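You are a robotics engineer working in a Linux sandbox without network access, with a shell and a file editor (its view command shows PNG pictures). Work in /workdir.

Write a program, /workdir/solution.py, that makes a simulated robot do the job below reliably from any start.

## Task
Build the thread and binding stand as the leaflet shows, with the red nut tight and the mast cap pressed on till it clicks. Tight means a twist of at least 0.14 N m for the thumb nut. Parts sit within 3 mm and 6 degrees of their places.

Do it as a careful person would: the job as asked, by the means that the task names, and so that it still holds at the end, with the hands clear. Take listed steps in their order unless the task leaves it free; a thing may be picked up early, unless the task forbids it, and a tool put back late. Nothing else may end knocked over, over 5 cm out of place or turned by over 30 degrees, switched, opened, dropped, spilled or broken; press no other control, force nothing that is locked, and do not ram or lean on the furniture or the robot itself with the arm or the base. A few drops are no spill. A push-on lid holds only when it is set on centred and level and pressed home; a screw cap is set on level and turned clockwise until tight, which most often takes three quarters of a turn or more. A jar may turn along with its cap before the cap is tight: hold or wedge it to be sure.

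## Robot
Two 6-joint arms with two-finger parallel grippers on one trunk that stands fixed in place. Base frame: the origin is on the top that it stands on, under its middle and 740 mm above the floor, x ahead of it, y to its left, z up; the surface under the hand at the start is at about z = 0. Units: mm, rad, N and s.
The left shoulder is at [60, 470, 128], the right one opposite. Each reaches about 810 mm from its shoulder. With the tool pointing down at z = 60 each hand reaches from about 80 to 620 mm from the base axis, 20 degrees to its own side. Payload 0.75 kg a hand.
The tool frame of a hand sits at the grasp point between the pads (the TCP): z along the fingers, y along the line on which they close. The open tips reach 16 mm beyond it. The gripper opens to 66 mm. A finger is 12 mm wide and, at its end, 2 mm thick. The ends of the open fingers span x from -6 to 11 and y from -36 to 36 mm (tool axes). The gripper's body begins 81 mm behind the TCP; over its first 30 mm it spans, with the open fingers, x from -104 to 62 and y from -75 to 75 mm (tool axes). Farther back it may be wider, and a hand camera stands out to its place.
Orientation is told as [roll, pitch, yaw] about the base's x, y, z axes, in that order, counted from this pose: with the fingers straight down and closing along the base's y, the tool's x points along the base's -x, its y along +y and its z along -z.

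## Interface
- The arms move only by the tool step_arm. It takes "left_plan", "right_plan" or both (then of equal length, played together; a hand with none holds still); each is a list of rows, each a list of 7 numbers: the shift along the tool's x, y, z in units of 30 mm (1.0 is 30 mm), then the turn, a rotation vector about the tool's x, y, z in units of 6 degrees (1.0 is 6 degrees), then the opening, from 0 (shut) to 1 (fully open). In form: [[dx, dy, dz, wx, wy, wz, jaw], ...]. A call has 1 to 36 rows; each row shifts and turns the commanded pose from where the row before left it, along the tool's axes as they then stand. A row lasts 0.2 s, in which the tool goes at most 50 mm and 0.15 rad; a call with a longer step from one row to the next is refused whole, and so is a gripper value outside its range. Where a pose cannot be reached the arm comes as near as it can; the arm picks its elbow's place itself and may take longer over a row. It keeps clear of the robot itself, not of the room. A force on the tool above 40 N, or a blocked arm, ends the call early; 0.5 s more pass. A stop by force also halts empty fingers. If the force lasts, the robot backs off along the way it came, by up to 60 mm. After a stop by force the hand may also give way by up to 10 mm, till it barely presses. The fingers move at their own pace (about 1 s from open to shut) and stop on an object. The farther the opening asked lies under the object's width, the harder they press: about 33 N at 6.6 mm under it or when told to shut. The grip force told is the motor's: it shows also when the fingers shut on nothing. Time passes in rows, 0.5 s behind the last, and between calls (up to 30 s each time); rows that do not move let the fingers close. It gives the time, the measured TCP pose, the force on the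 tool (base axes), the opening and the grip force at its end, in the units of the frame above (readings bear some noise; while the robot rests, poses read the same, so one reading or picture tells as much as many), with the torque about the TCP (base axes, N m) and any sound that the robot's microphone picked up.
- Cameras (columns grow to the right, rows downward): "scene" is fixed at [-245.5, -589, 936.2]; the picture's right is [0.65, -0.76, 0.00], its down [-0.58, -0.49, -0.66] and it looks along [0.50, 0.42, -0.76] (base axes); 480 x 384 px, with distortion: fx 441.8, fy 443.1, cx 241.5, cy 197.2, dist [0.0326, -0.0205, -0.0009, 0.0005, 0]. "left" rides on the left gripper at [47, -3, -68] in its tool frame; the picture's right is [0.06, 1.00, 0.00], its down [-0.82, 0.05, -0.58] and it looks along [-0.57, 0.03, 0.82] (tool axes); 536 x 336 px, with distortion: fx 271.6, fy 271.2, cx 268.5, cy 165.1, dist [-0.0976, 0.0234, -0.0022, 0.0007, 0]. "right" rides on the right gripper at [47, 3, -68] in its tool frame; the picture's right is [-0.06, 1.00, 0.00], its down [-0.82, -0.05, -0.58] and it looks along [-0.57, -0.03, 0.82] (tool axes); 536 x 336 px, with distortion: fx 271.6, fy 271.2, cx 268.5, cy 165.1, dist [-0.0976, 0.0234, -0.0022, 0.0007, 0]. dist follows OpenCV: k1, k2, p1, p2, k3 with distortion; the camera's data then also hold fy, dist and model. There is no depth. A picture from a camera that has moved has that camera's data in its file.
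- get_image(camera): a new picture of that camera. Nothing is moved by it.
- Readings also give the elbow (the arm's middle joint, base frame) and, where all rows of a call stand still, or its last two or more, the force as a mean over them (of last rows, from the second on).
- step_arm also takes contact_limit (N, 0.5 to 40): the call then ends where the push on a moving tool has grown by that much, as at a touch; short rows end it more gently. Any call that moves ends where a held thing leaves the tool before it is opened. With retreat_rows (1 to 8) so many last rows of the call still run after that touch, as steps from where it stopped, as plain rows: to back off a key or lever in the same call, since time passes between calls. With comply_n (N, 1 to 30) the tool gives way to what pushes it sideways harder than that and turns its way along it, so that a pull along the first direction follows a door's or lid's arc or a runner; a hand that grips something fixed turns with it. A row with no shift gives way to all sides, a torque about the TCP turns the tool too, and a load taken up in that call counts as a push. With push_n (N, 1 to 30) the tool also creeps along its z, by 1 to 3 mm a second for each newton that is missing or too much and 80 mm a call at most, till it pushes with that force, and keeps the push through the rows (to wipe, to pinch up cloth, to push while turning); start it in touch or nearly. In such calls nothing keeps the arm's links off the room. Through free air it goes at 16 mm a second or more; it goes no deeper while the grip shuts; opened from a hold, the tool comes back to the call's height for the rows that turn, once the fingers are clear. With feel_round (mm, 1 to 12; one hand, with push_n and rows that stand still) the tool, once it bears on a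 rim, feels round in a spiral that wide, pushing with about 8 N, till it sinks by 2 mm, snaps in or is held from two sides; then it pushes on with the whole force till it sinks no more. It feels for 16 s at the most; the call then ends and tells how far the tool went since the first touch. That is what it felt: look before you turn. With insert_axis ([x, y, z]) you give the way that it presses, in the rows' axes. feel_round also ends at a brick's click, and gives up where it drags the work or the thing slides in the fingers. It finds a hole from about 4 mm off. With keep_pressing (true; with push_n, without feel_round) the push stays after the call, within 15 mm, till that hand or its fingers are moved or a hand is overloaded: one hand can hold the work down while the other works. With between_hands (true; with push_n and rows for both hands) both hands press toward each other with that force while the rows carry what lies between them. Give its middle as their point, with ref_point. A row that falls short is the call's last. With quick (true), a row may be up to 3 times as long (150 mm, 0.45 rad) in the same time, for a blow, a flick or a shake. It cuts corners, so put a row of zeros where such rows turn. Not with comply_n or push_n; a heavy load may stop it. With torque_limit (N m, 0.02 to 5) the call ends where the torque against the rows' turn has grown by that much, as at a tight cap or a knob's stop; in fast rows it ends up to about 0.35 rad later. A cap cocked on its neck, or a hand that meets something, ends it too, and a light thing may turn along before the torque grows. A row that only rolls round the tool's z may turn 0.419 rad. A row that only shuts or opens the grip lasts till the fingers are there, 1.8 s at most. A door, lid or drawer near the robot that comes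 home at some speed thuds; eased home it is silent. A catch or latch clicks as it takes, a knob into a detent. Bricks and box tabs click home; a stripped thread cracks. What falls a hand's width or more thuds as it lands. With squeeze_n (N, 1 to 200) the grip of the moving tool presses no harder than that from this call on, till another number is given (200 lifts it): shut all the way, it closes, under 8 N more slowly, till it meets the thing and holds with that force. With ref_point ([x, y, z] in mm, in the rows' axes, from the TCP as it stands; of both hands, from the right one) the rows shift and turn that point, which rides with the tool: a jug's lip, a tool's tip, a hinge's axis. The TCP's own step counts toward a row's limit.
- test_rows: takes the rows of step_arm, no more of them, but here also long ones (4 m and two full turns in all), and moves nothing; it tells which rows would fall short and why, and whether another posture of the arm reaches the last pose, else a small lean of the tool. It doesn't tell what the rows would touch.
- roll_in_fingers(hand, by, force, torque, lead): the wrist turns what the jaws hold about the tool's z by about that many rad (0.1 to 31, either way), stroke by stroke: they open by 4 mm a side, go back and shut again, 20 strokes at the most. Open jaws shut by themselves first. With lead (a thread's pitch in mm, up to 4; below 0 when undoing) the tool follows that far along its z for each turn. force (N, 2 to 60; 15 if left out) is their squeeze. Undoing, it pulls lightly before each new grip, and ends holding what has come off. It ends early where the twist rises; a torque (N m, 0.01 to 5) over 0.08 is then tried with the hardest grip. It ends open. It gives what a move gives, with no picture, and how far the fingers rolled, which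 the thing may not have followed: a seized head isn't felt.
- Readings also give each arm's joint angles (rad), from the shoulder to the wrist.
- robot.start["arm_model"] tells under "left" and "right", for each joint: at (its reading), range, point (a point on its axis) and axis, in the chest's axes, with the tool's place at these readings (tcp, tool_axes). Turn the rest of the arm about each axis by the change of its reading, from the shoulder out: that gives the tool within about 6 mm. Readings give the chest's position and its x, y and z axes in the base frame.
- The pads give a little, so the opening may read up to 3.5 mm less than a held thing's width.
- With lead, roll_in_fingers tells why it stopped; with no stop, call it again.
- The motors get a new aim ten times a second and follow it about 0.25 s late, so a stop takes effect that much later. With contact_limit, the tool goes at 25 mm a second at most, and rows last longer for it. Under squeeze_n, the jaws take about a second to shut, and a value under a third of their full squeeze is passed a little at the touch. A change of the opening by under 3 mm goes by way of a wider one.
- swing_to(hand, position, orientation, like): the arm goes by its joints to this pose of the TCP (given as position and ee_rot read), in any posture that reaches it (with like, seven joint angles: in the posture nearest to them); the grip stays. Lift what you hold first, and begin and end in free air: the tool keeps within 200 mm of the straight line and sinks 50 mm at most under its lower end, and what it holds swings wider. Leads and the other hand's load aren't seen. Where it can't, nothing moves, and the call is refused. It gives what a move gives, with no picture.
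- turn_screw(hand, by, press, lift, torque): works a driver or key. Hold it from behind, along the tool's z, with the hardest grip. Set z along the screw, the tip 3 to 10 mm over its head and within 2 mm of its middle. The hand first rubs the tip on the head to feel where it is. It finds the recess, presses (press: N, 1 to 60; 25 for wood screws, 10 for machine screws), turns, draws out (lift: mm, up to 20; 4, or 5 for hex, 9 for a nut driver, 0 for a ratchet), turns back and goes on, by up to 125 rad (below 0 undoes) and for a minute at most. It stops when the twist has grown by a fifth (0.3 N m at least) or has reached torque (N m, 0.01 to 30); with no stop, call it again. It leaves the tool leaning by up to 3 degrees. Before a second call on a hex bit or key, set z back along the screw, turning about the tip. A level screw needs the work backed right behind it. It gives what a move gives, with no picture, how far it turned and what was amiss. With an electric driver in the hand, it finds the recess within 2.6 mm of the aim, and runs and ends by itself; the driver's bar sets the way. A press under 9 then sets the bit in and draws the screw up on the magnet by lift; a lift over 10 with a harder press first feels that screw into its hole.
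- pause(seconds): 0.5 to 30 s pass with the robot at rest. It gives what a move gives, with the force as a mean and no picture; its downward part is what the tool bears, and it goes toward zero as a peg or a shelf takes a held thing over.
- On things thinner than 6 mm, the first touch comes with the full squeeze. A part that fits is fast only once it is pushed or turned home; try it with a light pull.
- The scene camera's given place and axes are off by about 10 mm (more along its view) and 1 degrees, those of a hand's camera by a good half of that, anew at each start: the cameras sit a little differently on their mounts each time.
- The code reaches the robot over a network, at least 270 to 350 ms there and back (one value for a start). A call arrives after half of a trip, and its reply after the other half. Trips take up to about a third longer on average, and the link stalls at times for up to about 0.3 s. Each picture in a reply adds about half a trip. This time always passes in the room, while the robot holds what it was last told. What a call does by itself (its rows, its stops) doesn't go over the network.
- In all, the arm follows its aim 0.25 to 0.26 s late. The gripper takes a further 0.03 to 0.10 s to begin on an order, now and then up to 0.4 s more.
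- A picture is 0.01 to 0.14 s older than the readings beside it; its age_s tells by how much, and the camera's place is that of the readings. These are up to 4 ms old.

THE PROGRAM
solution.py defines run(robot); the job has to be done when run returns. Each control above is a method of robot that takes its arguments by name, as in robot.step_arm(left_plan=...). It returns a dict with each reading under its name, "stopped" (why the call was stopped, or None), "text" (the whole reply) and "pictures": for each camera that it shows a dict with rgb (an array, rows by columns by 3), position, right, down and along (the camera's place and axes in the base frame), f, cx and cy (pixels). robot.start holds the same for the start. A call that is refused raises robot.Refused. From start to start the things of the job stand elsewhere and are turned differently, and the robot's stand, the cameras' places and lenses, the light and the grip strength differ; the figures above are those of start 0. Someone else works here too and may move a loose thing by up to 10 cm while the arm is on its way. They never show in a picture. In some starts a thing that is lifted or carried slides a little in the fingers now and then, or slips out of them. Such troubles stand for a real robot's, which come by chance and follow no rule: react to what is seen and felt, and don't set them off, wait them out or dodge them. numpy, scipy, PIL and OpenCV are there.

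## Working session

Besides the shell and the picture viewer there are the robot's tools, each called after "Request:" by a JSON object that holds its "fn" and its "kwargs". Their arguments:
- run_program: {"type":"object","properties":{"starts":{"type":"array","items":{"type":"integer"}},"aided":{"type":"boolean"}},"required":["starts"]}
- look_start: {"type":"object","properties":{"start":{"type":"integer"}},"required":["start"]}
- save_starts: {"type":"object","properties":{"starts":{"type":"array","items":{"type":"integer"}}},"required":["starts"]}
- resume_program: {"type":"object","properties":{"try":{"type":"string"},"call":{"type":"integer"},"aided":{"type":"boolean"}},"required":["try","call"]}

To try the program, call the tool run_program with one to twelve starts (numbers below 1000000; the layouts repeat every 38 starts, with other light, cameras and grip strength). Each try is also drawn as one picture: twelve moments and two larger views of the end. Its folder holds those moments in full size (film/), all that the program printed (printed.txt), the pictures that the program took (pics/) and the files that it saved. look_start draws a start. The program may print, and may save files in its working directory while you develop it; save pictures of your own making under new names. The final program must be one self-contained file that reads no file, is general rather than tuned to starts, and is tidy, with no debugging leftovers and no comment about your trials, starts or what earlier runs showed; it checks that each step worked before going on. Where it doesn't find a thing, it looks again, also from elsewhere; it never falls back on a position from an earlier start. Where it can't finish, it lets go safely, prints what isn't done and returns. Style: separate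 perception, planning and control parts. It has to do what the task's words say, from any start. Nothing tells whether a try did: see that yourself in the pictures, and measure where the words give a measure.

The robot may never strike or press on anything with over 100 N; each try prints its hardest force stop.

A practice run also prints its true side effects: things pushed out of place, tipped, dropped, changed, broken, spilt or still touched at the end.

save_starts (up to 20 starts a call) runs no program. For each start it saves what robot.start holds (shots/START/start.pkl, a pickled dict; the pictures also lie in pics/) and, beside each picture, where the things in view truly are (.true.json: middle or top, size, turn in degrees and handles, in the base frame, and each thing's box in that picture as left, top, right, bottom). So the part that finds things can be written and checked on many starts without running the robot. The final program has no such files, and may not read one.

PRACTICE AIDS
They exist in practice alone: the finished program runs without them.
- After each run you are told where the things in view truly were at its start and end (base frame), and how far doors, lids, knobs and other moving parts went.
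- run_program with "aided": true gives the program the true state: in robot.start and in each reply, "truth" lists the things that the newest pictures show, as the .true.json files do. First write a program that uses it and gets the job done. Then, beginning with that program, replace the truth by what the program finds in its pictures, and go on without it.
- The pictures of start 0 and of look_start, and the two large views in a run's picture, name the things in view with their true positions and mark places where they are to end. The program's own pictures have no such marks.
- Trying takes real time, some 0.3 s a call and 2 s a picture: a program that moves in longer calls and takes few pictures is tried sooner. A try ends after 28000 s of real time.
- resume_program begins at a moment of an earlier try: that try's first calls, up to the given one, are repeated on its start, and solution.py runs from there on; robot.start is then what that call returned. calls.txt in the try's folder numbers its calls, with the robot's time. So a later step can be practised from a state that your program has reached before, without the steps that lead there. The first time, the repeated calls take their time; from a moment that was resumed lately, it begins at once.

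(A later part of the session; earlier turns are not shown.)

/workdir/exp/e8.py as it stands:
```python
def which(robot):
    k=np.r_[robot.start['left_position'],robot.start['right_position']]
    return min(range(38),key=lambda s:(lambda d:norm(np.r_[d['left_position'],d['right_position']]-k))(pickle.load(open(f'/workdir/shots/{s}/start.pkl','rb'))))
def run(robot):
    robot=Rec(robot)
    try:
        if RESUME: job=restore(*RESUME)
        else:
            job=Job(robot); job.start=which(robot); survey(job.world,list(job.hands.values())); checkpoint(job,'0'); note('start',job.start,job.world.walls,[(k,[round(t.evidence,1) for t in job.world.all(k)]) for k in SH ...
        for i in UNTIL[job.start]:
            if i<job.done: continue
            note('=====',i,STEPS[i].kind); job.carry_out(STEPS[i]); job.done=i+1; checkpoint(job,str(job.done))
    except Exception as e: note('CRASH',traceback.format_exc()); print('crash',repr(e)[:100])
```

Request:
{"fn": "run_program", "kwargs": {"starts": [74,75,76,77,78,79,80,81,82,83,84,85]}}

```text
start 74: the program ran to its end; ended at 1512 s after 786 calls; force stops 0; side effects: none; picture: runs/029_start74/film.png
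truly, at the start (base frame, mm): spool pin middle [427.0, 108.0, 56.0], turned -69.0 degrees; cone plate middle [158.0, 223.0, 8.0], turned 176.0 degrees; foam ring middle [104.0, 113.0, 5.0], turned 150.0 degrees; cone holder middle [137.0, -124.0, 21.0], turned 147.0 degrees; blue thread cone middle [170.0, 341.0, 60.0], turned 160.0 degrees; spool pin middle [445.0, 63.0, 56.0], turned -69.0 degrees; cone plate middle [400.0, 276.0, 8.0], turned -80.0 degrees; foam ring middle [139.0, -42.0, 5.0], turned -58.0 degrees; cone holder middle [447.0, -163.0, 21.0], turned -6.0 degrees; yellow thread cone middle [504.0, 395.0, 60.0], turned -6.0 degrees; felt brake ring middle [505.0, -452.0, 4.0], turned -46.0 degrees; reel disc middle [234.0, -345.0, 8.0], turned -113.0 degrees; reel disc middle [441.0, -323.0, 8.0], turned -86.0 degrees; small binding roll middle [345.0, -569.0, 11.0], turned -136.0 degrees; brass collar middle [416.0, -453.0, 6.0], turned 39.0 degrees; square mast middle [410.0, 153.0, 129.0], turned -69.0 degrees
truly, at the end (base frame, mm): cone plate middle [290.0, -27.0, 40.0], turned 178.0 degrees; blue thread cone middle [291.0, 96.0, 105.0], turned 146.0 degrees; cone plate middle [290.0, 97.0, 40.0], turned -108.0 degrees; yellow thread cone middle [289.0, -25.0, 105.0], turned -47.0 degrees; reel disc middle [290.0, -169.0, 65.0], turned -98.0 degrees; reel disc middle [290.0, -170.0, 40.0], turned -57.0 degrees; brass collar middle [290.0, -169.0, 78.0], turned 96.0 degrees; square mast middle [290.0, 35.0, 138.0], turned -90.0 degrees; guide arm middle [291.0, 35.0, 246.0], turned -90.0 degrees; thumb nut middle [290.0, -170.0, 93.0], turned -138.0 degrees; mast cap middle [290.0, 35.0, 261.0], turned -133.0 degrees
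Setback with the blue cone: the blue cone is not home.
The stand is built, with the nut tight and the cap clicked on.

start 75: the program ran to its end; ended at 1530 s after 838 calls; force stops 0; side effects: none; picture: runs/029_start75/film.png
truly, at the start (base frame, mm): spool pin middle [475.0, 206.0, 56.0], turned -90.0 degrees; cone plate middle [342.0, 365.0, 8.0], turned -83.0 degrees; foam ring middle [105.0, 314.0, 5.0], turned 123.0 degrees; cone holder middle [335.0, -197.0, 21.0], turned -75.0 degrees; blue thread cone middle [234.0, 513.0, 60.0], turned -112.0 degrees; spool pin middle [475.0, 158.0, 56.0], turned -90.0 degrees; cone plate middle [486.0, 353.0, 8.0], turned -79.0 degrees; foam ring middle [171.0, 72.0, 5.0], turned 122.0 degrees; cone holder middle [219.0, -126.0, 21.0], turned 140.0 degrees; yellow thread cone middle [614.0, 275.0, 60.0], turned 33.0 degrees; felt brake ring middle [483.0, -81.0, 4.0], turned 66.0 degrees; reel disc middle [261.0, -326.0, 8.0], turned -62.0 degrees; reel disc middle [495.0, -245.0, 8.0], turned -90.0 degrees; small binding roll middle [439.0, -448.0, 11.0], turned 154.0 degrees; brass collar middle [536.0, 19.0, 6.0], turned -10.0 degrees; square mast middle [475.0, 254.0, 129.0], turned -90.0 degrees
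truly, at the end (base frame, mm): cone plate middle [340.0, 197.0, 40.0], turned -112.0 degrees; foam ring middle [340.0, 73.0, 40.0], turned 168.0 degrees; blue thread cone middle [339.0, 196.0, 105.0], turned -172.0 degrees; cone plate middle [340.0, 73.0, 40.0], turned -124.0 degrees; foam ring middle [340.0, 196.0, 40.0], turned 123.0 degrees; yellow thread cone middle [340.0, 74.0, 105.0], turned -12.0 degrees; reel disc middle [340.0, -71.0, 65.0], turned -31.0 degrees; reel disc middle [340.0, -70.0, 40.0], turned -59.0 degrees; brass collar middle [340.0, -70.0, 78.0], turned -38.0 degrees; square mast middle [340.0, 135.0, 138.0], turned -180.0 degrees; guide arm middle [340.0, 135.0, 246.0], turned -91.0 degrees; thumb nut middle [340.0, -70.0, 93.0], turned 20.0 degrees; mast cap middle [340.0, 135.0, 261.0], turned 146.0 degrees; pin block middle [475.0, 206.0, 19.0], turned -90.0 degrees
Setback with the yellow cone: the yellow cone is not home.
Setback with the disc: the disc is not where it was.
The stand is built, with the nut tight and the cap clicked on.

start 76: the program ran to its end; ended at 1507 s after 848 calls; force stops 0; side effects: none; picture: runs/029_start76/film.png
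truly, at the start (base frame, mm): spool pin middle [405.0, 90.0, 56.0], turned -90.0 degrees; cone plate middle [97.0, 271.0, 8.0], turned -28.0 degrees; foam ring middle [257.0, 233.0, 5.0], turned 45.0 degrees; cone holder middle [455.0, -18.0, 21.0], turned -1.0 degrees; blue thread cone middle [193.0, 402.0, 60.0], turned -123.0 degrees; spool pin middle [405.0, 42.0, 56.0], turned -90.0 degrees; cone plate middle [384.0, 232.0, 8.0], turned -84.0 degrees; foam ring middle [142.0, -346.0, 5.0], turned -144.0 degrees; cone holder middle [180.0, -156.0, 21.0], turned 46.0 degrees; yellow thread cone middle [412.0, 426.0, 60.0], turned 166.0 degrees; felt brake ring middle [396.0, -587.0, 4.0], turned -97.0 degrees; reel disc middle [290.0, -339.0, 8.0], turned -173.0 degrees; reel disc middle [447.0, -414.0, 8.0], turned 89.0 degrees; small binding roll middle [283.0, -488.0, 11.0], turned -80.0 degrees; brass collar middle [399.0, -286.0, 6.0], turned 160.0 degrees; square mast middle [405.0, 138.0, 129.0], turned -90.0 degrees
truly, at the end (base frame, mm): cone plate middle [290.0, -26.0, 40.0], turned -14.0 degrees; blue thread cone middle [290.0, 98.0, 105.0], turned -154.0 degrees; foam ring middle [290.0, -26.0, 40.0], turned -133.0 degrees; yellow thread cone middle [290.0, -26.0, 105.0], turned 105.0 degrees; reel disc middle [290.0, -170.0, 65.0], turned -158.0 degrees; reel disc middle [290.0, -170.0, 40.0], turned 120.0 degrees; small binding roll middle [290.0, -171.0, 46.0], turned -38.0 degrees; brass collar middle [290.0, -170.0, 78.0], turned -170.0 degrees; square mast middle [290.0, 35.0, 138.0], turned -180.0 degrees; guide arm middle [290.0, 35.0, 246.0], turned -90.0 degrees; thumb nut middle [290.0, -170.0, 93.0], turned 66.0 degrees; mast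 cap middle [290.0, 35.0, 261.0], turned 134.0 degrees
The stand is built, with the nut tight and the cap clicked on.

start 77: the program ran to its end; ended at 1727 s after 894 calls; force stops 0; side effects: none; picture: runs/029_start77/film.png
truly, at the start (base frame, mm): spool pin middle [475.0, 157.0, 56.0], turned -90.0 degrees; cone plate middle [199.0, 207.0, 8.0], turned -62.0 degrees; foam ring middle [167.0, -69.0, 5.0], turned 126.0 degrees; cone holder middle [100.0, -251.0, 21.0], turned -26.0 degrees; blue thread cone middle [363.0, 306.0, 60.0], turned -101.0 degrees; spool pin middle [475.0, 109.0, 56.0], turned -90.0 degrees; cone plate middle [358.0, 431.0, 8.0], turned 152.0 degrees; foam ring middle [169.0, 97.0, 5.0], turned 176.0 degrees; cone holder middle [173.0, -223.0, 21.0], turned -172.0 degrees; yellow thread cone middle [533.0, 294.0, 60.0], turned -173.0 degrees; felt brake ring middle [137.0, -362.0, 4.0], turned -28.0 degrees; reel disc middle [328.0, -285.0, 8.0], turned -90.0 degrees; reel disc middle [494.0, -284.0, 8.0], turned -89.0 degrees; small binding roll middle [368.0, -579.0, 11.0], turned 175.0 degrees; brass collar middle [398.0, -435.0, 6.0], turned -168.0 degrees; square mast middle [475.0, 205.0, 129.0], turned -90.0 degrees
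truly, at the end (base frame, mm): cone plate middle [340.0, 147.0, 40.0], turned -48.0 degrees; foam ring middle [339.0, 24.0, 40.0], turned 79.0 degrees; blue thread cone middle [340.0, 147.0, 105.0], turned -131.0 degrees; cone plate middle [340.0, 23.0, 40.0], turned 90.0 degrees; foam ring middle [340.0, 148.0, 40.0], turned -154.0 degrees; yellow thread cone middle [341.0, 23.0, 105.0], turned -172.0 degrees; reel disc middle [339.0, -120.0, 40.0], turned -71.0 degrees; reel disc middle [340.0, -120.0, 65.0], turned -68.0 degrees; brass collar middle [339.0, -120.0, 78.0], turned -164.0 degrees; square mast middle [340.0, 85.0, 138.0], turned 180.0 degrees; guide arm middle [340.0, 85.0, 246.0], turned -90.0 degrees; thumb nut middle [340.0, -120.0, 93.0], turned 70.0 degrees; mast cap middle [340.0, 85.0, 261.0], turned -129.0 degrees; pin block middle [475.0, 157.0, 19.0], turned -90.0 degrees
Setback with the blue cone: the blue cone is not home.
Setback with the yellow cone: the yellow cone is not home.
The stand is built, with the nut tight and the cap clicked on.

start 78: the program ran to its end; ended at 1687 s after 901 calls; force stops 0; side effects: none; picture: runs/029_start78/film.png
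truly, at the start (base frame, mm): spool pin middle [416.0, 168.0, 56.0], turned -81.0 degrees; cone plate middle [252.0, 376.0, 8.0], turned 148.0 degrees; foam ring middle [149.0, 168.0, 5.0], turned 73.0 degrees; cone holder middle [152.0, -1.0, 21.0], turned -169.0 degrees; blue thread cone middle [76.0, 325.0, 60.0], turned 92.0 degrees; spool pin middle [423.0, 120.0, 56.0], turned -81.0 degrees; cone plate middle [415.0, 346.0, 8.0], turned -6.0 degrees; foam ring middle [91.0, 75.0, 5.0], turned -90.0 degrees; cone holder middle [141.0, -138.0, 21.0], turned 27.0 degrees; yellow thread cone middle [507.0, 526.0, 60.0], turned -157.0 degrees; felt brake ring middle [407.0, -450.0, 4.0], turned 35.0 degrees; reel disc middle [281.0, -239.0, 8.0], turned -91.0 degrees; reel disc middle [438.0, -217.0, 8.0], turned -2.0 degrees; small binding roll middle [226.0, -461.0, 11.0], turned -132.0 degrees; brass collar middle [340.0, -404.0, 6.0], turned -13.0 degrees; square mast middle [409.0, 215.0, 129.0], turned -81.0 degrees
truly, at the end (base frame, mm): cone plate middle [290.0, 73.0, 40.0], turned 117.0 degrees; blue thread cone middle [290.0, 196.0, 105.0], turned 142.0 degrees; cone plate middle [291.0, 197.0, 40.0], turned -35.0 degrees; yellow thread cone middle [290.0, 72.0, 105.0], turned 141.0 degrees; reel disc middle [290.0, -70.0, 65.0], turned -75.0 degrees; reel disc middle [290.0, -70.0, 40.0], turned 28.0 degrees; small binding roll middle [289.0, -70.0, 46.0], turned -10.0 degrees; brass collar middle [290.0, -70.0, 78.0], turned 31.0 degrees; square mast middle [290.0, 135.0, 138.0], turned -90.0 degrees; guide arm middle [290.0, 135.0, 246.0], turned 91.0 degrees; thumb nut middle [290.0, -70.0, 93.0], turned 48.0 degrees; mast cap middle [290.0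, 135.0, 261.0], turned -103.0 degrees; pin block middle [416.0, 168.0, 19.0], turned -81.0 degrees
Setback with the yellow cone: the yellow cone is not home.
Setback with the yellow cone: the yellow cone is not home.
Setback with the disc: the disc is not in the fingers.
The stand is built, with the nut tight and the cap clicked on.

start 79: the program ran to its end; ended at 1455 s after 796 calls; force stops 0; side effects: none; picture: runs/029_start79/film.png
truly, at the start (base frame, mm): spool pin middle [450.0, -39.0, 56.0], turned -87.0 degrees; cone plate middle [323.0, 114.0, 8.0], turned -87.0 degrees; cone holder middle [190.0, -460.0, 21.0], turned -42.0 degrees; blue thread cone middle [344.0, 299.0, 60.0], turned -100.0 degrees; spool pin middle [452.0, -87.0, 56.0], turned -87.0 degrees; cone plate middle [451.0, 160.0, 8.0], turned -104.0 degrees; foam ring middle [203.0, -49.0, 5.0], turned 122.0 degrees; cone holder middle [523.0, -240.0, 21.0], turned -92.0 degrees; yellow thread cone middle [566.0, 78.0, 60.0], turned 160.0 degrees; felt brake ring middle [456.0, -705.0, 4.0], turned 139.0 degrees; reel disc middle [303.0, -440.0, 8.0], turned -88.0 degrees; reel disc middle [485.0, -465.0, 8.0], turned -88.0 degrees; small binding roll middle [329.0, -660.0, 11.0], turned 46.0 degrees; brass collar middle [491.0, -574.0, 6.0], turned -129.0 degrees; square mast middle [447.0, 9.0, 129.0], turned -87.0 degrees; guide arm middle [491.0, -332.0, 6.0], turned 36.0 degrees
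truly, at the end (base frame, mm): cone plate middle [340.0, -128.0, 40.0], turned -100.0 degrees; foam ring middle [341.0, -128.0, 40.0], turned 87.0 degrees; blue thread cone middle [340.0, -3.0, 105.0], turned -148.0 degrees; cone plate middle [340.0, -2.0, 40.0], turned -118.0 degrees; foam ring middle [339.0, -2.0, 40.0], turned 91.0 degrees; yellow thread cone middle [341.0, -127.0, 105.0], turned 144.0 degrees; reel disc middle [340.0, -270.0, 65.0], turned -73.0 degrees; reel disc middle [340.0, -270.0, 40.0], turned -54.0 degrees; small binding roll middle [341.0, -270.0, 46.0], turned 106.0 degrees; brass collar middle [340.0, -270.0, 78.0], turned -83.0 degrees; square mast middle [340.0, -65.0, 138.0], turned -89.0 degrees; guide arm middle [340.0, -65.0, 246.0], turned 90.0 degrees; thumb nut middle [340.0, -270.0, 93.0], turned -33.0 degrees; mast cap middle [340.0, -65.0, 261.0], turned -59.0 degrees; stand foot middle [340.0, -148.0, 49.0], turned -90.0 degrees
The stand is built, with the nut tight and the cap clicked on.

start 80: the program ran to its end; ended at 1624 s after 886 calls; force stops 0; side effects: none; picture: runs/029_start80/film.png
truly, at the start (base frame, mm): spool pin middle [451.0, 102.0, 56.0], turned -85.0 degrees; cone plate middle [470.0, 472.0, 8.0], turned 32.0 degrees; foam ring middle [98.0, 294.0, 5.0], turned -75.0 degrees; cone holder middle [126.0, -314.0, 21.0], turned -67.0 degrees; blue thread cone middle [274.0, 460.0, 60.0], turned -5.0 degrees; spool pin middle [455.0, 54.0, 56.0], turned -85.0 degrees; cone plate middle [448.0, 265.0, 8.0], turned -78.0 degrees; foam ring middle [291.0, 257.0, 5.0], turned -27.0 degrees; cone holder middle [88.0, -88.0, 21.0], turned -59.0 degrees; yellow thread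 cone middle [574.0, 138.0, 60.0], turned -123.0 degrees; felt brake ring middle [557.0, -446.0, 4.0], turned -10.0 degrees; reel disc middle [324.0, -339.0, 8.0], turned -86.0 degrees; reel disc middle [500.0, -336.0, 8.0], turned -82.0 degrees; small binding roll middle [303.0, -568.0, 11.0], turned -96.0 degrees; brass collar middle [164.0, -74.0, 6.0], turned 119.0 degrees; square mast middle [446.0, 150.0, 129.0], turned -85.0 degrees
truly, at the end (base frame, mm): cone plate middle [339.0, 97.0, 40.0], turned -27.0 degrees; foam ring middle [339.0, -28.0, 40.0], turned 165.0 degrees; blue thread cone middle [339.0, 97.0, 105.0], turned -65.0 degrees; cone plate middle [340.0, -27.0, 40.0], turned -105.0 degrees; foam ring middle [340.0, 97.0, 40.0], turned -42.0 degrees; yellow thread cone middle [338.0, -25.0, 105.0], turned -153.0 degrees; reel disc middle [340.0, -170.0, 40.0], turned -71.0 degrees; reel disc middle [340.0, -170.0, 65.0], turned -67.0 degrees; small binding roll middle [342.0, -170.0, 46.0], turned -36.0 degrees; brass collar middle [340.0, -170.0, 78.0], turned 83.0 degrees; square mast middle [340.0, 35.0, 138.0], turned -90.0 degrees; guide arm middle [340.0, 35.0, 246.0], turned 90.0 degrees; thumb nut middle [340.0, -170.0, 93.0], turned 59.0 degrees; mast cap middle [340.0, 35.0, 261.0], turned -22.0 degrees
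Setback with the plate: the plate is not where it was.
The stand is built, with the nut tight and the cap clicked on.

start 81: the program ran to its end; ended at 1613 s after 831 calls; force stops 0; side effects: none; picture: runs/029_start81/film.png
truly, at the start (base frame, mm): spool pin middle [461.0, 108.0, 56.0], turned -99.0 degrees; cone plate middle [392.0, 335.0, 8.0], turned 56.0 degrees; foam ring middle [195.0, 57.0, 5.0], turned -82.0 degrees; cone holder middle [279.0, -297.0, 21.0], turned 177.0 degrees; blue thread cone middle [517.0, 264.0, 60.0], turned -152.0 degrees; spool pin middle [454.0, 61.0, 56.0], turned -99.0 degrees; cone plate middle [190.0, 187.0, 8.0], turned 5.0 degrees; foam ring middle [91.0, -83.0, 5.0], turned 76.0 degrees; cone holder middle [140.0, -215.0, 21.0], turned 31.0 degrees; yellow thread cone middle [217.0, 378.0, 60.0], turned -124.0 degrees; felt brake ring middle [495.0, -304.0, 4.0], turned -168.0 degrees; reel disc middle [328.0, -411.0, 8.0], turned 105.0 degrees; reel disc middle [496.0, -435.0, 8.0], turned -177.0 degrees; small binding roll middle [509.0, -595.0, 11.0], turned 20.0 degrees; brass collar middle [450.0, -129.0, 6.0], turned 0.0 degrees; square mast middle [469.0, 155.0, 129.0], turned -99.0 degrees
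truly, at the end (base frame, mm): cone plate middle [340.0, -27.0, 40.0], turned 27.0 degrees; blue thread cone middle [340.0, 97.0, 105.0], turned 178.0 degrees; cone plate middle [340.0, 97.0, 40.0], turned 5.0 degrees; foam ring middle [340.0, -28.0, 40.0], turned -179.0 degrees; yellow thread cone middle [340.0, -28.0, 105.0], turned -155.0 degrees; reel disc middle [340.0, -170.0, 65.0], turned 136.0 degrees; reel disc middle [340.0, -170.0, 40.0], turned -132.0 degrees; brass collar middle [340.0, -170.0, 78.0], turned -15.0 degrees; square mast middle [340.0, 35.0, 138.0], turned -180.0 degrees; guide arm middle [340.0, 35.0, 246.0], turned -90.0 degrees; thumb nut middle [340.0, -170.0, 93.0], turned -141.0 degrees; mast cap middle [340.0, 35.0, 261.0], turned -140.0 degrees
Setback with the yellow cone: the yellow cone is not home.
The stand is built, with the nut tight and the cap clicked on.

start 82: the program ran to its end; ended at 1427 s after 785 calls; force stops 0; side effects: none; picture: runs/029_start82/film.png
truly, at the start (base frame, mm): spool pin middle [531.0, 33.0, 56.0], turned -95.0 degrees; cone plate middle [353.0, 268.0, 8.0], turned 159.0 degrees; foam ring middle [103.0, 151.0, 5.0], turned 61.0 degrees; blue thread cone middle [378.0, 416.0, 60.0], turned 11.0 degrees; spool pin middle [526.0, -15.0, 56.0], turned -95.0 degrees; cone plate middle [557.0, 206.0, 8.0], turned -1.0 degrees; foam ring middle [213.0, 56.0, 5.0], turned -171.0 degrees; cone holder middle [223.0, -42.0, 21.0], turned 109.0 degrees; yellow thread cone middle [488.0, 322.0, 60.0], turned 111.0 degrees; felt brake ring middle [235.0, -499.0, 4.0], turned 107.0 degrees; reel disc middle [346.0, -390.0, 8.0], turned -93.0 degrees; reel disc middle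 [495.0, -395.0, 8.0], turned -90.0 degrees; small binding roll middle [418.0, -534.0, 11.0], turned -106.0 degrees; brass collar middle [479.0, -277.0, 6.0], turned -158.0 degrees; square mast middle [535.0, 81.0, 129.0], turned -95.0 degrees; guide arm middle [495.0, -194.0, 6.0], turned -144.0 degrees
truly, at the end (base frame, mm): cone plate middle [340.0, 47.0, 40.0], turned 129.0 degrees; foam ring middle [340.0, 47.0, 40.0], turned 75.0 degrees; blue thread cone middle [339.0, 47.0, 105.0], turned -35.0 degrees; cone plate middle [340.0, -77.0, 40.0], turned -30.0 degrees; foam ring middle [340.0, -77.0, 40.0], turned -127.0 degrees; yellow thread cone middle [339.0, -75.0, 105.0], turned 67.0 degrees; reel disc middle [340.0, -220.0, 65.0], turned -62.0 degrees; reel disc middle [340.0, -220.0, 40.0], turned -60.0 degrees; small binding roll middle [339.0, -219.0, 46.0], turned -43.0 degrees; brass collar middle [340.0, -220.0, 78.0], turned -98.0 degrees; square mast middle [340.0, -15.0, 138.0], turned -179.0 degrees; guide arm middle [340.0, -15.0, 246.0], turned -90.0 degrees; thumb nut middle [340.0, -220.0, 93.0], turned -134.0 degrees; mast cap middle [340.0, -15.0, 261.0], turned -121.0 degrees; stand foot middle [340.0, -97.0, 49.0], turned -90.0 degrees
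The stand is built, with the nut tight and the cap clicked on.

start 83: the program ran to its end; ended at 1676 s after 903 calls; force stops 0; side effects: none; picture: runs/029_start83/film.png
truly, at the start (base frame, mm): spool pin middle [491.0, 129.0, 56.0], turned -65.0 degrees; cone plate middle [70.0, 181.0, 8.0], turned 25.0 degrees; foam ring middle [185.0, 90.0, 5.0], turned 3.0 degrees; cone holder middle [108.0, 14.0, 21.0], turned -154.0 degrees; blue thread cone middle [648.0, 227.0, 60.0], turned -150.0 degrees; spool pin middle [511.0, 86.0, 56.0], turned -65.0 degrees; cone plate middle [318.0, 296.0, 8.0], turned 151.0 degrees; foam ring middle [183.0, 2.0, 5.0], turned 0.0 degrees; cone holder middle [115.0, -72.0, 21.0], turned 175.0 degrees; yellow thread cone middle [321.0, 461.0, 60.0], turned -172.0 degrees; felt brake ring middle [536.0, -528.0, 4.0], turned -147.0 degrees; reel disc middle [337.0, -304.0, 8.0], turned 11.0 degrees; reel disc middle [495.0, -295.0, 8.0], turned -90.0 degrees; small binding roll middle [301.0, -468.0, 11.0], turned 96.0 degrees; brass collar middle [218.0, -69.0, 6.0], turned 113.0 degrees; square mast middle [471.0, 173.0, 129.0], turned -65.0 degrees
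truly, at the end (base frame, mm): cone plate middle [340.0, 146.0, 40.0], turned 52.0 degrees; blue thread cone middle [339.0, 147.0, 105.0], turned -165.0 degrees; cone plate middle [340.0, 23.0, 40.0], turned 120.0 degrees; yellow thread cone middle [339.0, 22.0, 105.0], turned 130.0 degrees; reel disc middle [340.0, -120.0, 40.0], turned 27.0 degrees; reel disc middle [340.0, -120.0, 65.0], turned -59.0 degrees; brass collar middle [340.0, -120.0, 78.0], turned 40.0 degrees; square mast middle [340.0, 85.0, 138.0], turned -90.0 degrees; guide arm middle [340.0, 85.0, 246.0], turned -91.0 degrees; thumb nut middle [340.0, -120.0, 93.0], turned 127.0 degrees; mast cap middle [340.0, 85.0, 261.0], turned -174.0 degrees
Setback with the plate: the plate is not where it was.
The stand is built, with the nut tight and the cap clicked on.

start 84: the program ran to its end; ended at 1599 s after 830 calls; force stops 0; side effects: none; picture: runs/029_start84/film.png
truly, at the start (base frame, mm): spool pin middle [473.0, 150.0, 56.0], turned -62.0 degrees; cone plate middle [340.0, 284.0, 8.0], turned 178.0 degrees; foam ring middle [127.0, 112.0, 5.0], turned -118.0 degrees; cone holder middle [123.0, -167.0, 21.0], turned 54.0 degrees; blue thread cone middle [309.0, 413.0, 60.0], turned 101.0 degrees; spool pin middle [496.0, 108.0, 56.0], turned -62.0 degrees; cone plate middle [486.0, 302.0, 8.0], turned -105.0 degrees; foam ring middle [213.0, 7.0, 5.0], turned -134.0 degrees; cone holder middle [221.0, -73.0, 21.0], turned -23.0 degrees; yellow thread cone middle [346.0, 513.0, 60.0], turned 96.0 degrees; felt brake ring middle [443.0, -453.0, 4.0], turned 47.0 degrees; reel disc middle [181.0, -300.0, 8.0], turned -31.0 degrees; reel disc middle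 [469.0, -322.0, 8.0], turned -87.0 degrees; small binding roll middle [305.0, -544.0, 11.0], turned 64.0 degrees; brass collar middle [244.0, -133.0, 6.0], turned -136.0 degrees; square mast middle [451.0, 193.0, 129.0], turned -62.0 degrees
truly, at the end (base frame, mm): cone plate middle [340.0, 23.0, 40.0], turned 135.0 degrees; blue thread cone middle [339.0, 148.0, 105.0], turned 71.0 degrees; cone plate middle [339.0, 147.0, 40.0], turned -134.0 degrees; foam ring middle [339.0, 25.0, 40.0], turned -104.0 degrees; yellow thread cone middle [339.0, 23.0, 105.0], turned 21.0 degrees; reel disc middle [340.0, -120.0, 65.0], turned 13.0 degrees; reel disc middle [340.0, -120.0, 40.0], turned -58.0 degrees; small binding roll middle [339.0, -121.0, 46.0], turned 125.0 degrees; brass collar middle [340.0, -120.0, 78.0], turned 86.0 degrees; square mast middle [340.0, 85.0, 138.0], turned -90.0 degrees; guide arm middle [339.0, 85.0, 246.0], turned -92.0 degrees; thumb nut middle [340.0, -120.0, 93.0], turned 56.0 degrees; mast cap middle [340.0, 85.0, 261.0], turned 12.0 degrees; pin block middle [473.0, 150.0, 19.0], turned -62.0 degrees
Setback with the disc: the disc is not where it was.
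The stand is built, with the nut tight and the cap clicked on.

start 85: the program ran to its end; ended at 1474 s after 822 calls; force stops 0; side effects: none; picture: runs/029_start85/film.png
truly, at the start (base frame, mm): spool pin middle [475.0, 245.0, 56.0], turned -90.0 degrees; cone plate middle [332.0, 387.0, 8.0], turned -176.0 degrees; foam ring middle [85.0, 167.0, 5.0], turned -144.0 degrees; cone holder middle [224.0, 364.0, 21.0], turned 167.0 degrees; blue thread cone middle [604.0, 226.0, 60.0], turned -169.0 degrees; spool pin middle [475.0, 197.0, 56.0], turned -90.0 degrees; cone plate middle [448.0, 393.0, 8.0], turned -83.0 degrees; foam ring middle [91.0, -53.0, 5.0], turned -170.0 degrees; cone holder middle [128.0, 18.0, 21.0], turned -5.0 degrees; yellow thread cone middle [496.0, 561.0, 60.0], turned -5.0 degrees; reel disc middle [288.0, -221.0, 8.0], turned -97.0 degrees; reel disc middle [448.0, -232.0, 8.0], turned -98.0 degrees; small binding roll middle [376.0, -374.0, 11.0], turned 171.0 degrees; brass collar middle [542.0, 44.0, 6.0], turned 179.0 degrees; square mast middle [475.0, 293.0, 129.0], turned -90.0 degrees; guide arm middle [452.0, 78.0, 6.0], turned -99.0 degrees
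truly, at the end (base frame, mm): cone plate middle [340.0, 123.0, 40.0], turned 152.0 degrees; blue thread cone middle [338.0, 247.0, 105.0], turned 145.0 degrees; cone plate middle [339.0, 247.0, 40.0], turned -115.0 degrees; yellow thread cone middle [339.0, 122.0, 105.0], turned -66.0 degrees; reel disc middle [340.0, -20.0, 40.0], turned -81.0 degrees; reel disc middle [340.0, -20.0, 65.0], turned -68.0 degrees; brass collar middle [340.0, -20.0, 78.0], turned 163.0 degrees; square mast middle [340.0, 185.0, 138.0], turned -179.0 degrees; guide arm middle [340.0, 185.0, 246.0], turned -90.0 degrees; thumb nut middle [340.0, -20.0, 93.0], turned 150.0 degrees; mast cap middle [340.0, 185.0, 261.0], turned 158.0 degrees; pin block middle [475.0, 245.0, 19.0], turned -90.0 degrees; stand foot middle [340.0, 103.0, 49.0], turned -90.0 degrees
Setback with the disc: the disc is not where it was.
The stand is built, with the nut tight and the cap clicked on.
```

View /workdir/runs/029_start78/film.png

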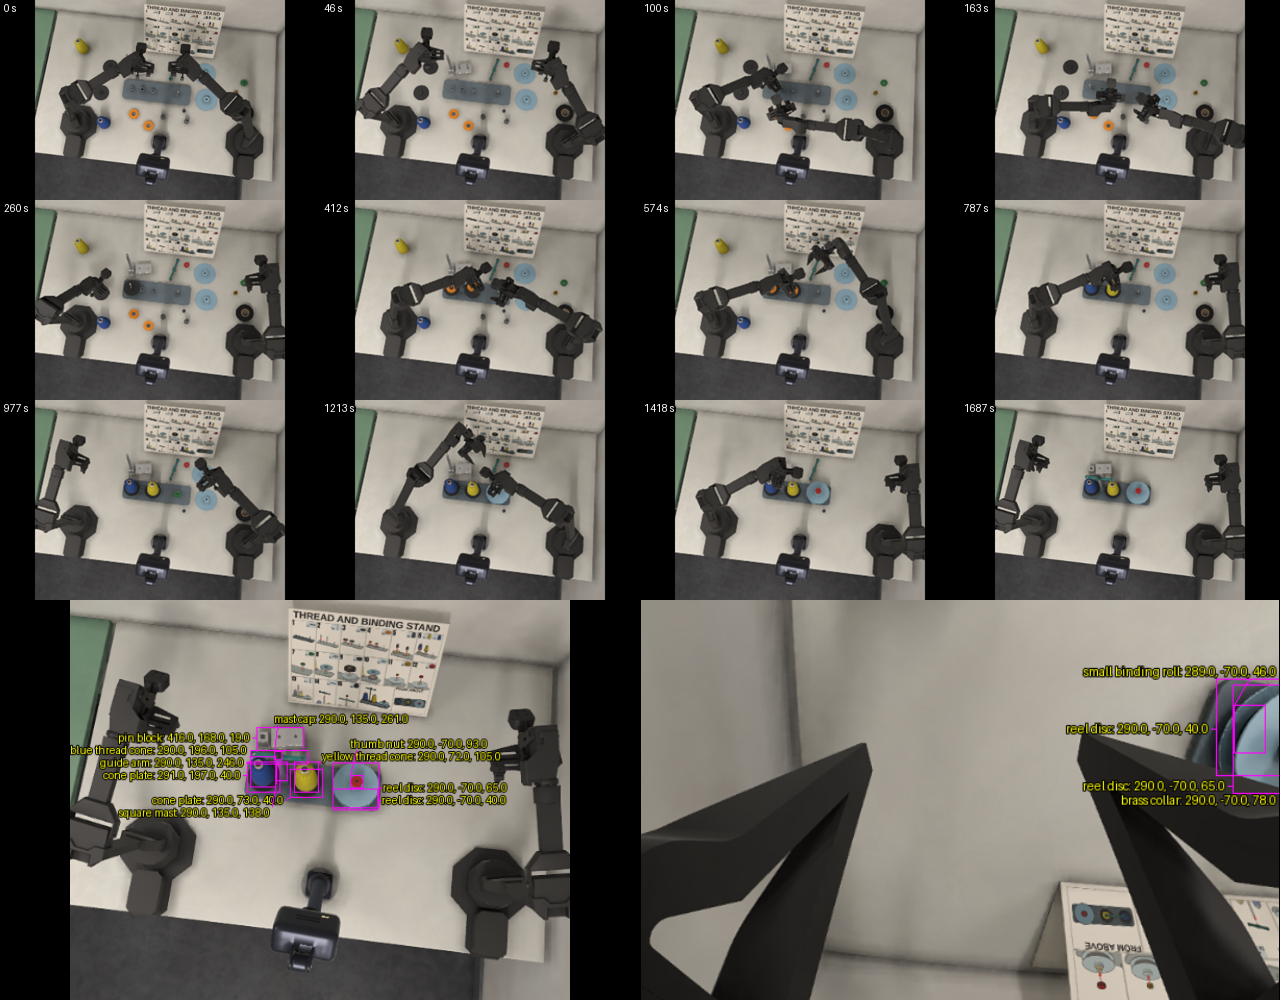

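View /workdir/runs/029_start80/film.png

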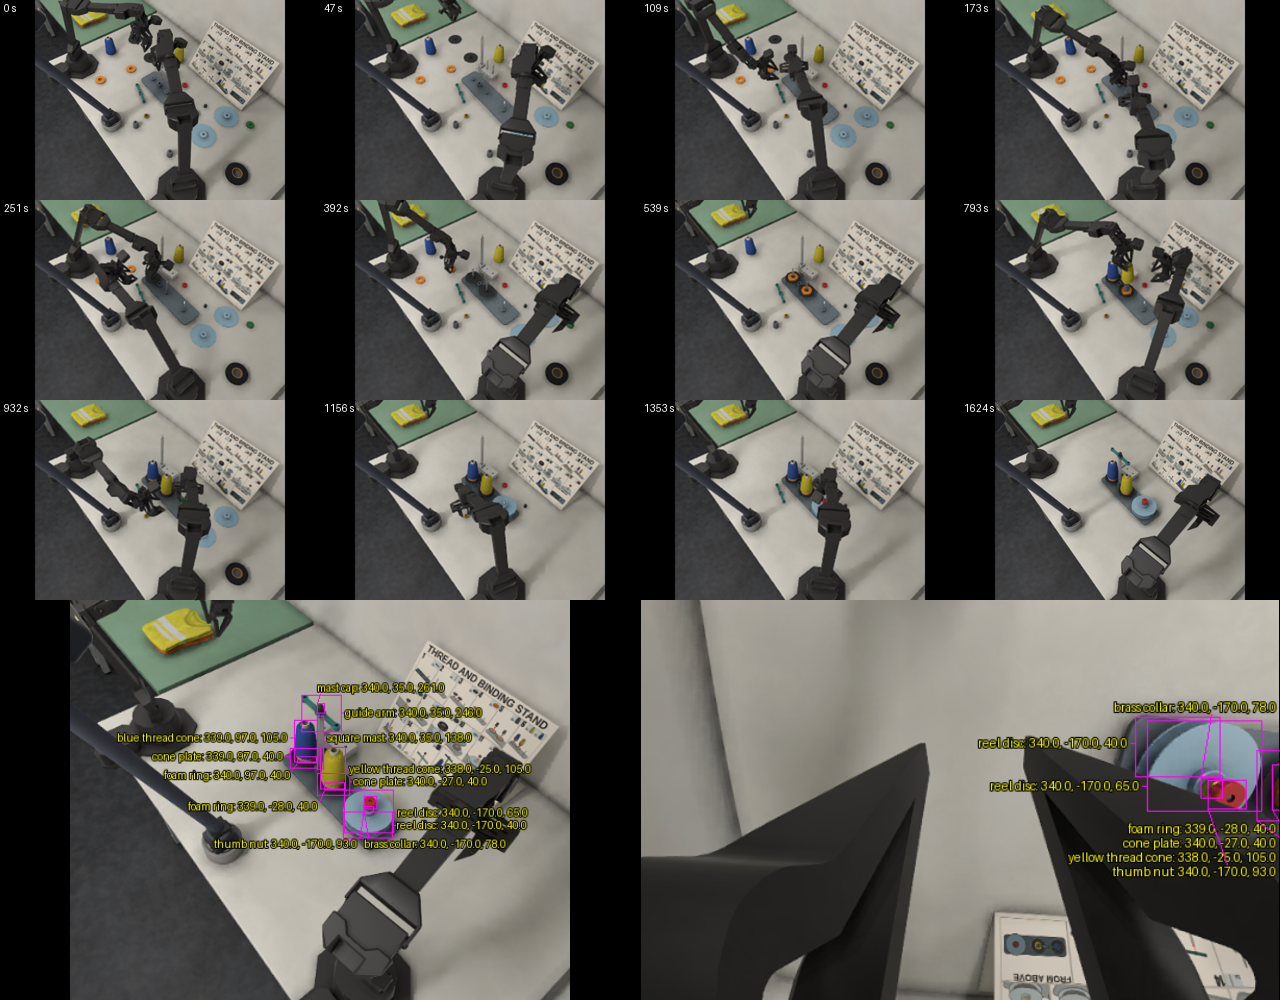

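```bash
cd /workdir; cp solution.py dev/final_029.py; rm -rf dev/src_029; cp -r src dev/src_029; ls runs/029_start78 runs/029_start78/film; ls runs/029_start78/pics | wc -l; ls runs/029_start78/pics | head -5;  cat dev/wrap.py; cat exp/tools.py; cat exp/e7.py; ls exp
```

```text
runs/029_start78:
calls.txt
film
film.png
pics
printed.txt
solution.py

runs/029_start78/film:
00_0s.png
01_46s.png
02_100s.png
03_163s.png
04_260s.png
05_412s.png
06_574s.png
07_787s.png
08_977s.png
09_1213s.png
10_1418s.png
11_1687s.png
438
000_left.json
000_left.png
000_right.json
000_right.png
000_scene.json


# ---- development wrapper: logs calls, saves checkpoints, resumes ----
import pickle, sys, time, types, traceback
np.set_printoptions(precision=2, suppress=True, linewidth=200)
class _Un(pickle.Unpickler):
    def find_class(s, m, n): return globals()[n] if m == 'sol' else super().find_class(m, n)
    def persistent_load(s, k): return _REC[0] if k == 'robot' else SHAPES[k]
class _Pk(pickle.Pickler):
    def persistent_id(s, o):
        if isinstance(o, Rec): return 'robot'
        if isinstance(o, Shape): return next((k for k, v in SHAPES.items() if v is o), None)
_REC = [None]
class Rec:
    def __init__(s, robot, n=0):
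        s.r, s.n, s.start, s.Refused = robot, n, robot.start, robot.Refused; _REC[0] = s
        s.f = open('calls.pkl', 'wb'); s.t = open('trace.txt', 'w'); s.put('start', {}, robot.start)
    def put(s, name, kw, r):
        pickle.dump((s.n, name, kw, r), s.f); s.f.flush()
    def __getattr__(s, name):
        def call(**kw):
            s.n += 1
            try: r = getattr(s.r, name)(**kw)
            except s.Refused as e: s.put(name, kw, {'refused': str(e)}); note('REFUSED', name, e); raise
            s.put(name, kw, r); return r
        return call
def note(*a):
    r = _REC[0]; print(r.n, *[round(float(x), 3) if isinstance(x, (float, np.floating)) else x for x in a], file=r.t, flush=True)
def checkpoint(job, name):
    m = sys.modules.setdefault('sol', types.ModuleType('sol'))
    for k, v in list(globals().items()):
        if isinstance(v, type) and v.__module__ in (globals().get('__name__'), 'builtins', 'sol') and k[0] != '_' and v.__qualname__ == k:
            v.__module__ = 'sol'; setattr(m, k, v)
    _Pk(open('ck_%s.pkl' % name, 'wb')).dump((_REC[0].n, job)); note('CHECKPOINT', name, 'cpu', time.process_time())
def restore(run, name):
    n, job = _Un(open('/workdir/runs/%s/ck_%s.pkl' % (run, name), 'rb')).load()
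    if _REC[0]: _REC[0].n = n
    return job
_follow=Hand.follow
def follow(self,postures,free=True,onward=False):
    q0=self.model.joints; b=self.bias.copy(); _follow(self,postures,free,onward); e=self.model.joints-postures[-1]
    d=self.pose[:3,3]-forward(self.model.shoulder,postures[-1])[:3,3]
    pickle.dump((self.side,q0,np.array(postures),self.sense.copy(),b,self.model.load,e,free and (self.held.kind if self.held else 'none')),open('moves.pkl','ab'))
    note('   move',self.side,len(postures),'err',d,'F',self.reply[self.side+'_ft_force'],self.model.opening)
Hand.follow=follow
def look(self,*subjects):
    p=self.picture(); seen=self.world.absorb(p,subjects); n=_REC[0].n
    cv2.imwrite('o_%03d.jpg'%n,show(p,2)); held=[(t.kind,t.local[:3,3],t.local[:2,2]*57) for t in self.world.things if t.place=='hand']
    note('   look',self.side,len(seen),'failed',[k for f,ok,k in p.fits if not ok and k[:3]!='new'],[k for f,ok,k in p.fits if ok and k[:3]=='new'],*(held[0] if held else ()))
    return seen
Hand.look=look
_ti=Hand.take_in
def take_in(self,r):
    odd=[l for l in r['text'].split('\n') if l.split(':')[0] not in r and l.strip()]
    if odd or r['stopped']: note('  TEXT',r['stopped'],'|'.join(odd)[:500])
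    return _ti(self,r)
Hand.take_in=take_in
def overlay(pic,fits,k=2):
    im=cv2.resize(np.clip(pic.image,0,255).astype(np.uint8)[...,::-1],None,fx=k,fy=k,interpolation=cv2.INTER_CUBIC)
    for f,ok,label in fits:
        if not len(f.local): continue
        U=pic.project(to_world(f.frame,f.local))
        for u in U[::2]: cv2.circle(im,tuple(((u+.5)*k*16-8).astype(int)),12,(255,0,255) if ok else (0,0,255),-1,cv2.LINE_AA,4)
        cv2.putText(im,label,tuple((U.mean(0)*k+[8,-8]).astype(int)),0,.5,(255,0,0),1)
    return im
def show(pic,k=1): return overlay(pic,[(f,ok,'%s %.2f %.0f'%(n,f.support,f.surprise)) for f,ok,n in pic.fits if ok or n[:3]!='new'],k)
exec(open('/workdir/exp/e8.py').read().split('def run')[0])
def run(robot):
    robot=Rec(robot)
    try:
        if RESUME: job=restore(*RESUME)
        else:
            job=Job(robot); job.done=0; job.start=0; survey(job.world,list(job.hands.values())); checkpoint(job,'0'); note('start',job.start,job.world.walls,[(k,[round(float(t.evidence),1) for t in job.world.all(k)]) for k in SHAPES if job.world.all(k)])
        for i in (UNTIL.get(job.start,range(19)) if isinstance(UNTIL,dict) else range(UNTIL)):
            if i<job.done: continue
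            note('=====',i,STEPS[i].kind); job.carry_out(STEPS[i]); job.done=i+1; checkpoint(job,str(job.done))
        job.clear_hands()
        print('all done')
    except Exception as e: note('CRASH',traceback.format_exc()); print('crash',repr(e)[:100])
e1.py
e10.py
e11.py
e2.py
e3.py
e4.py
e5.py
e6.py
e7.py
e8.py
e9.py
mini.py
small.py
survey.py
tools.py
```

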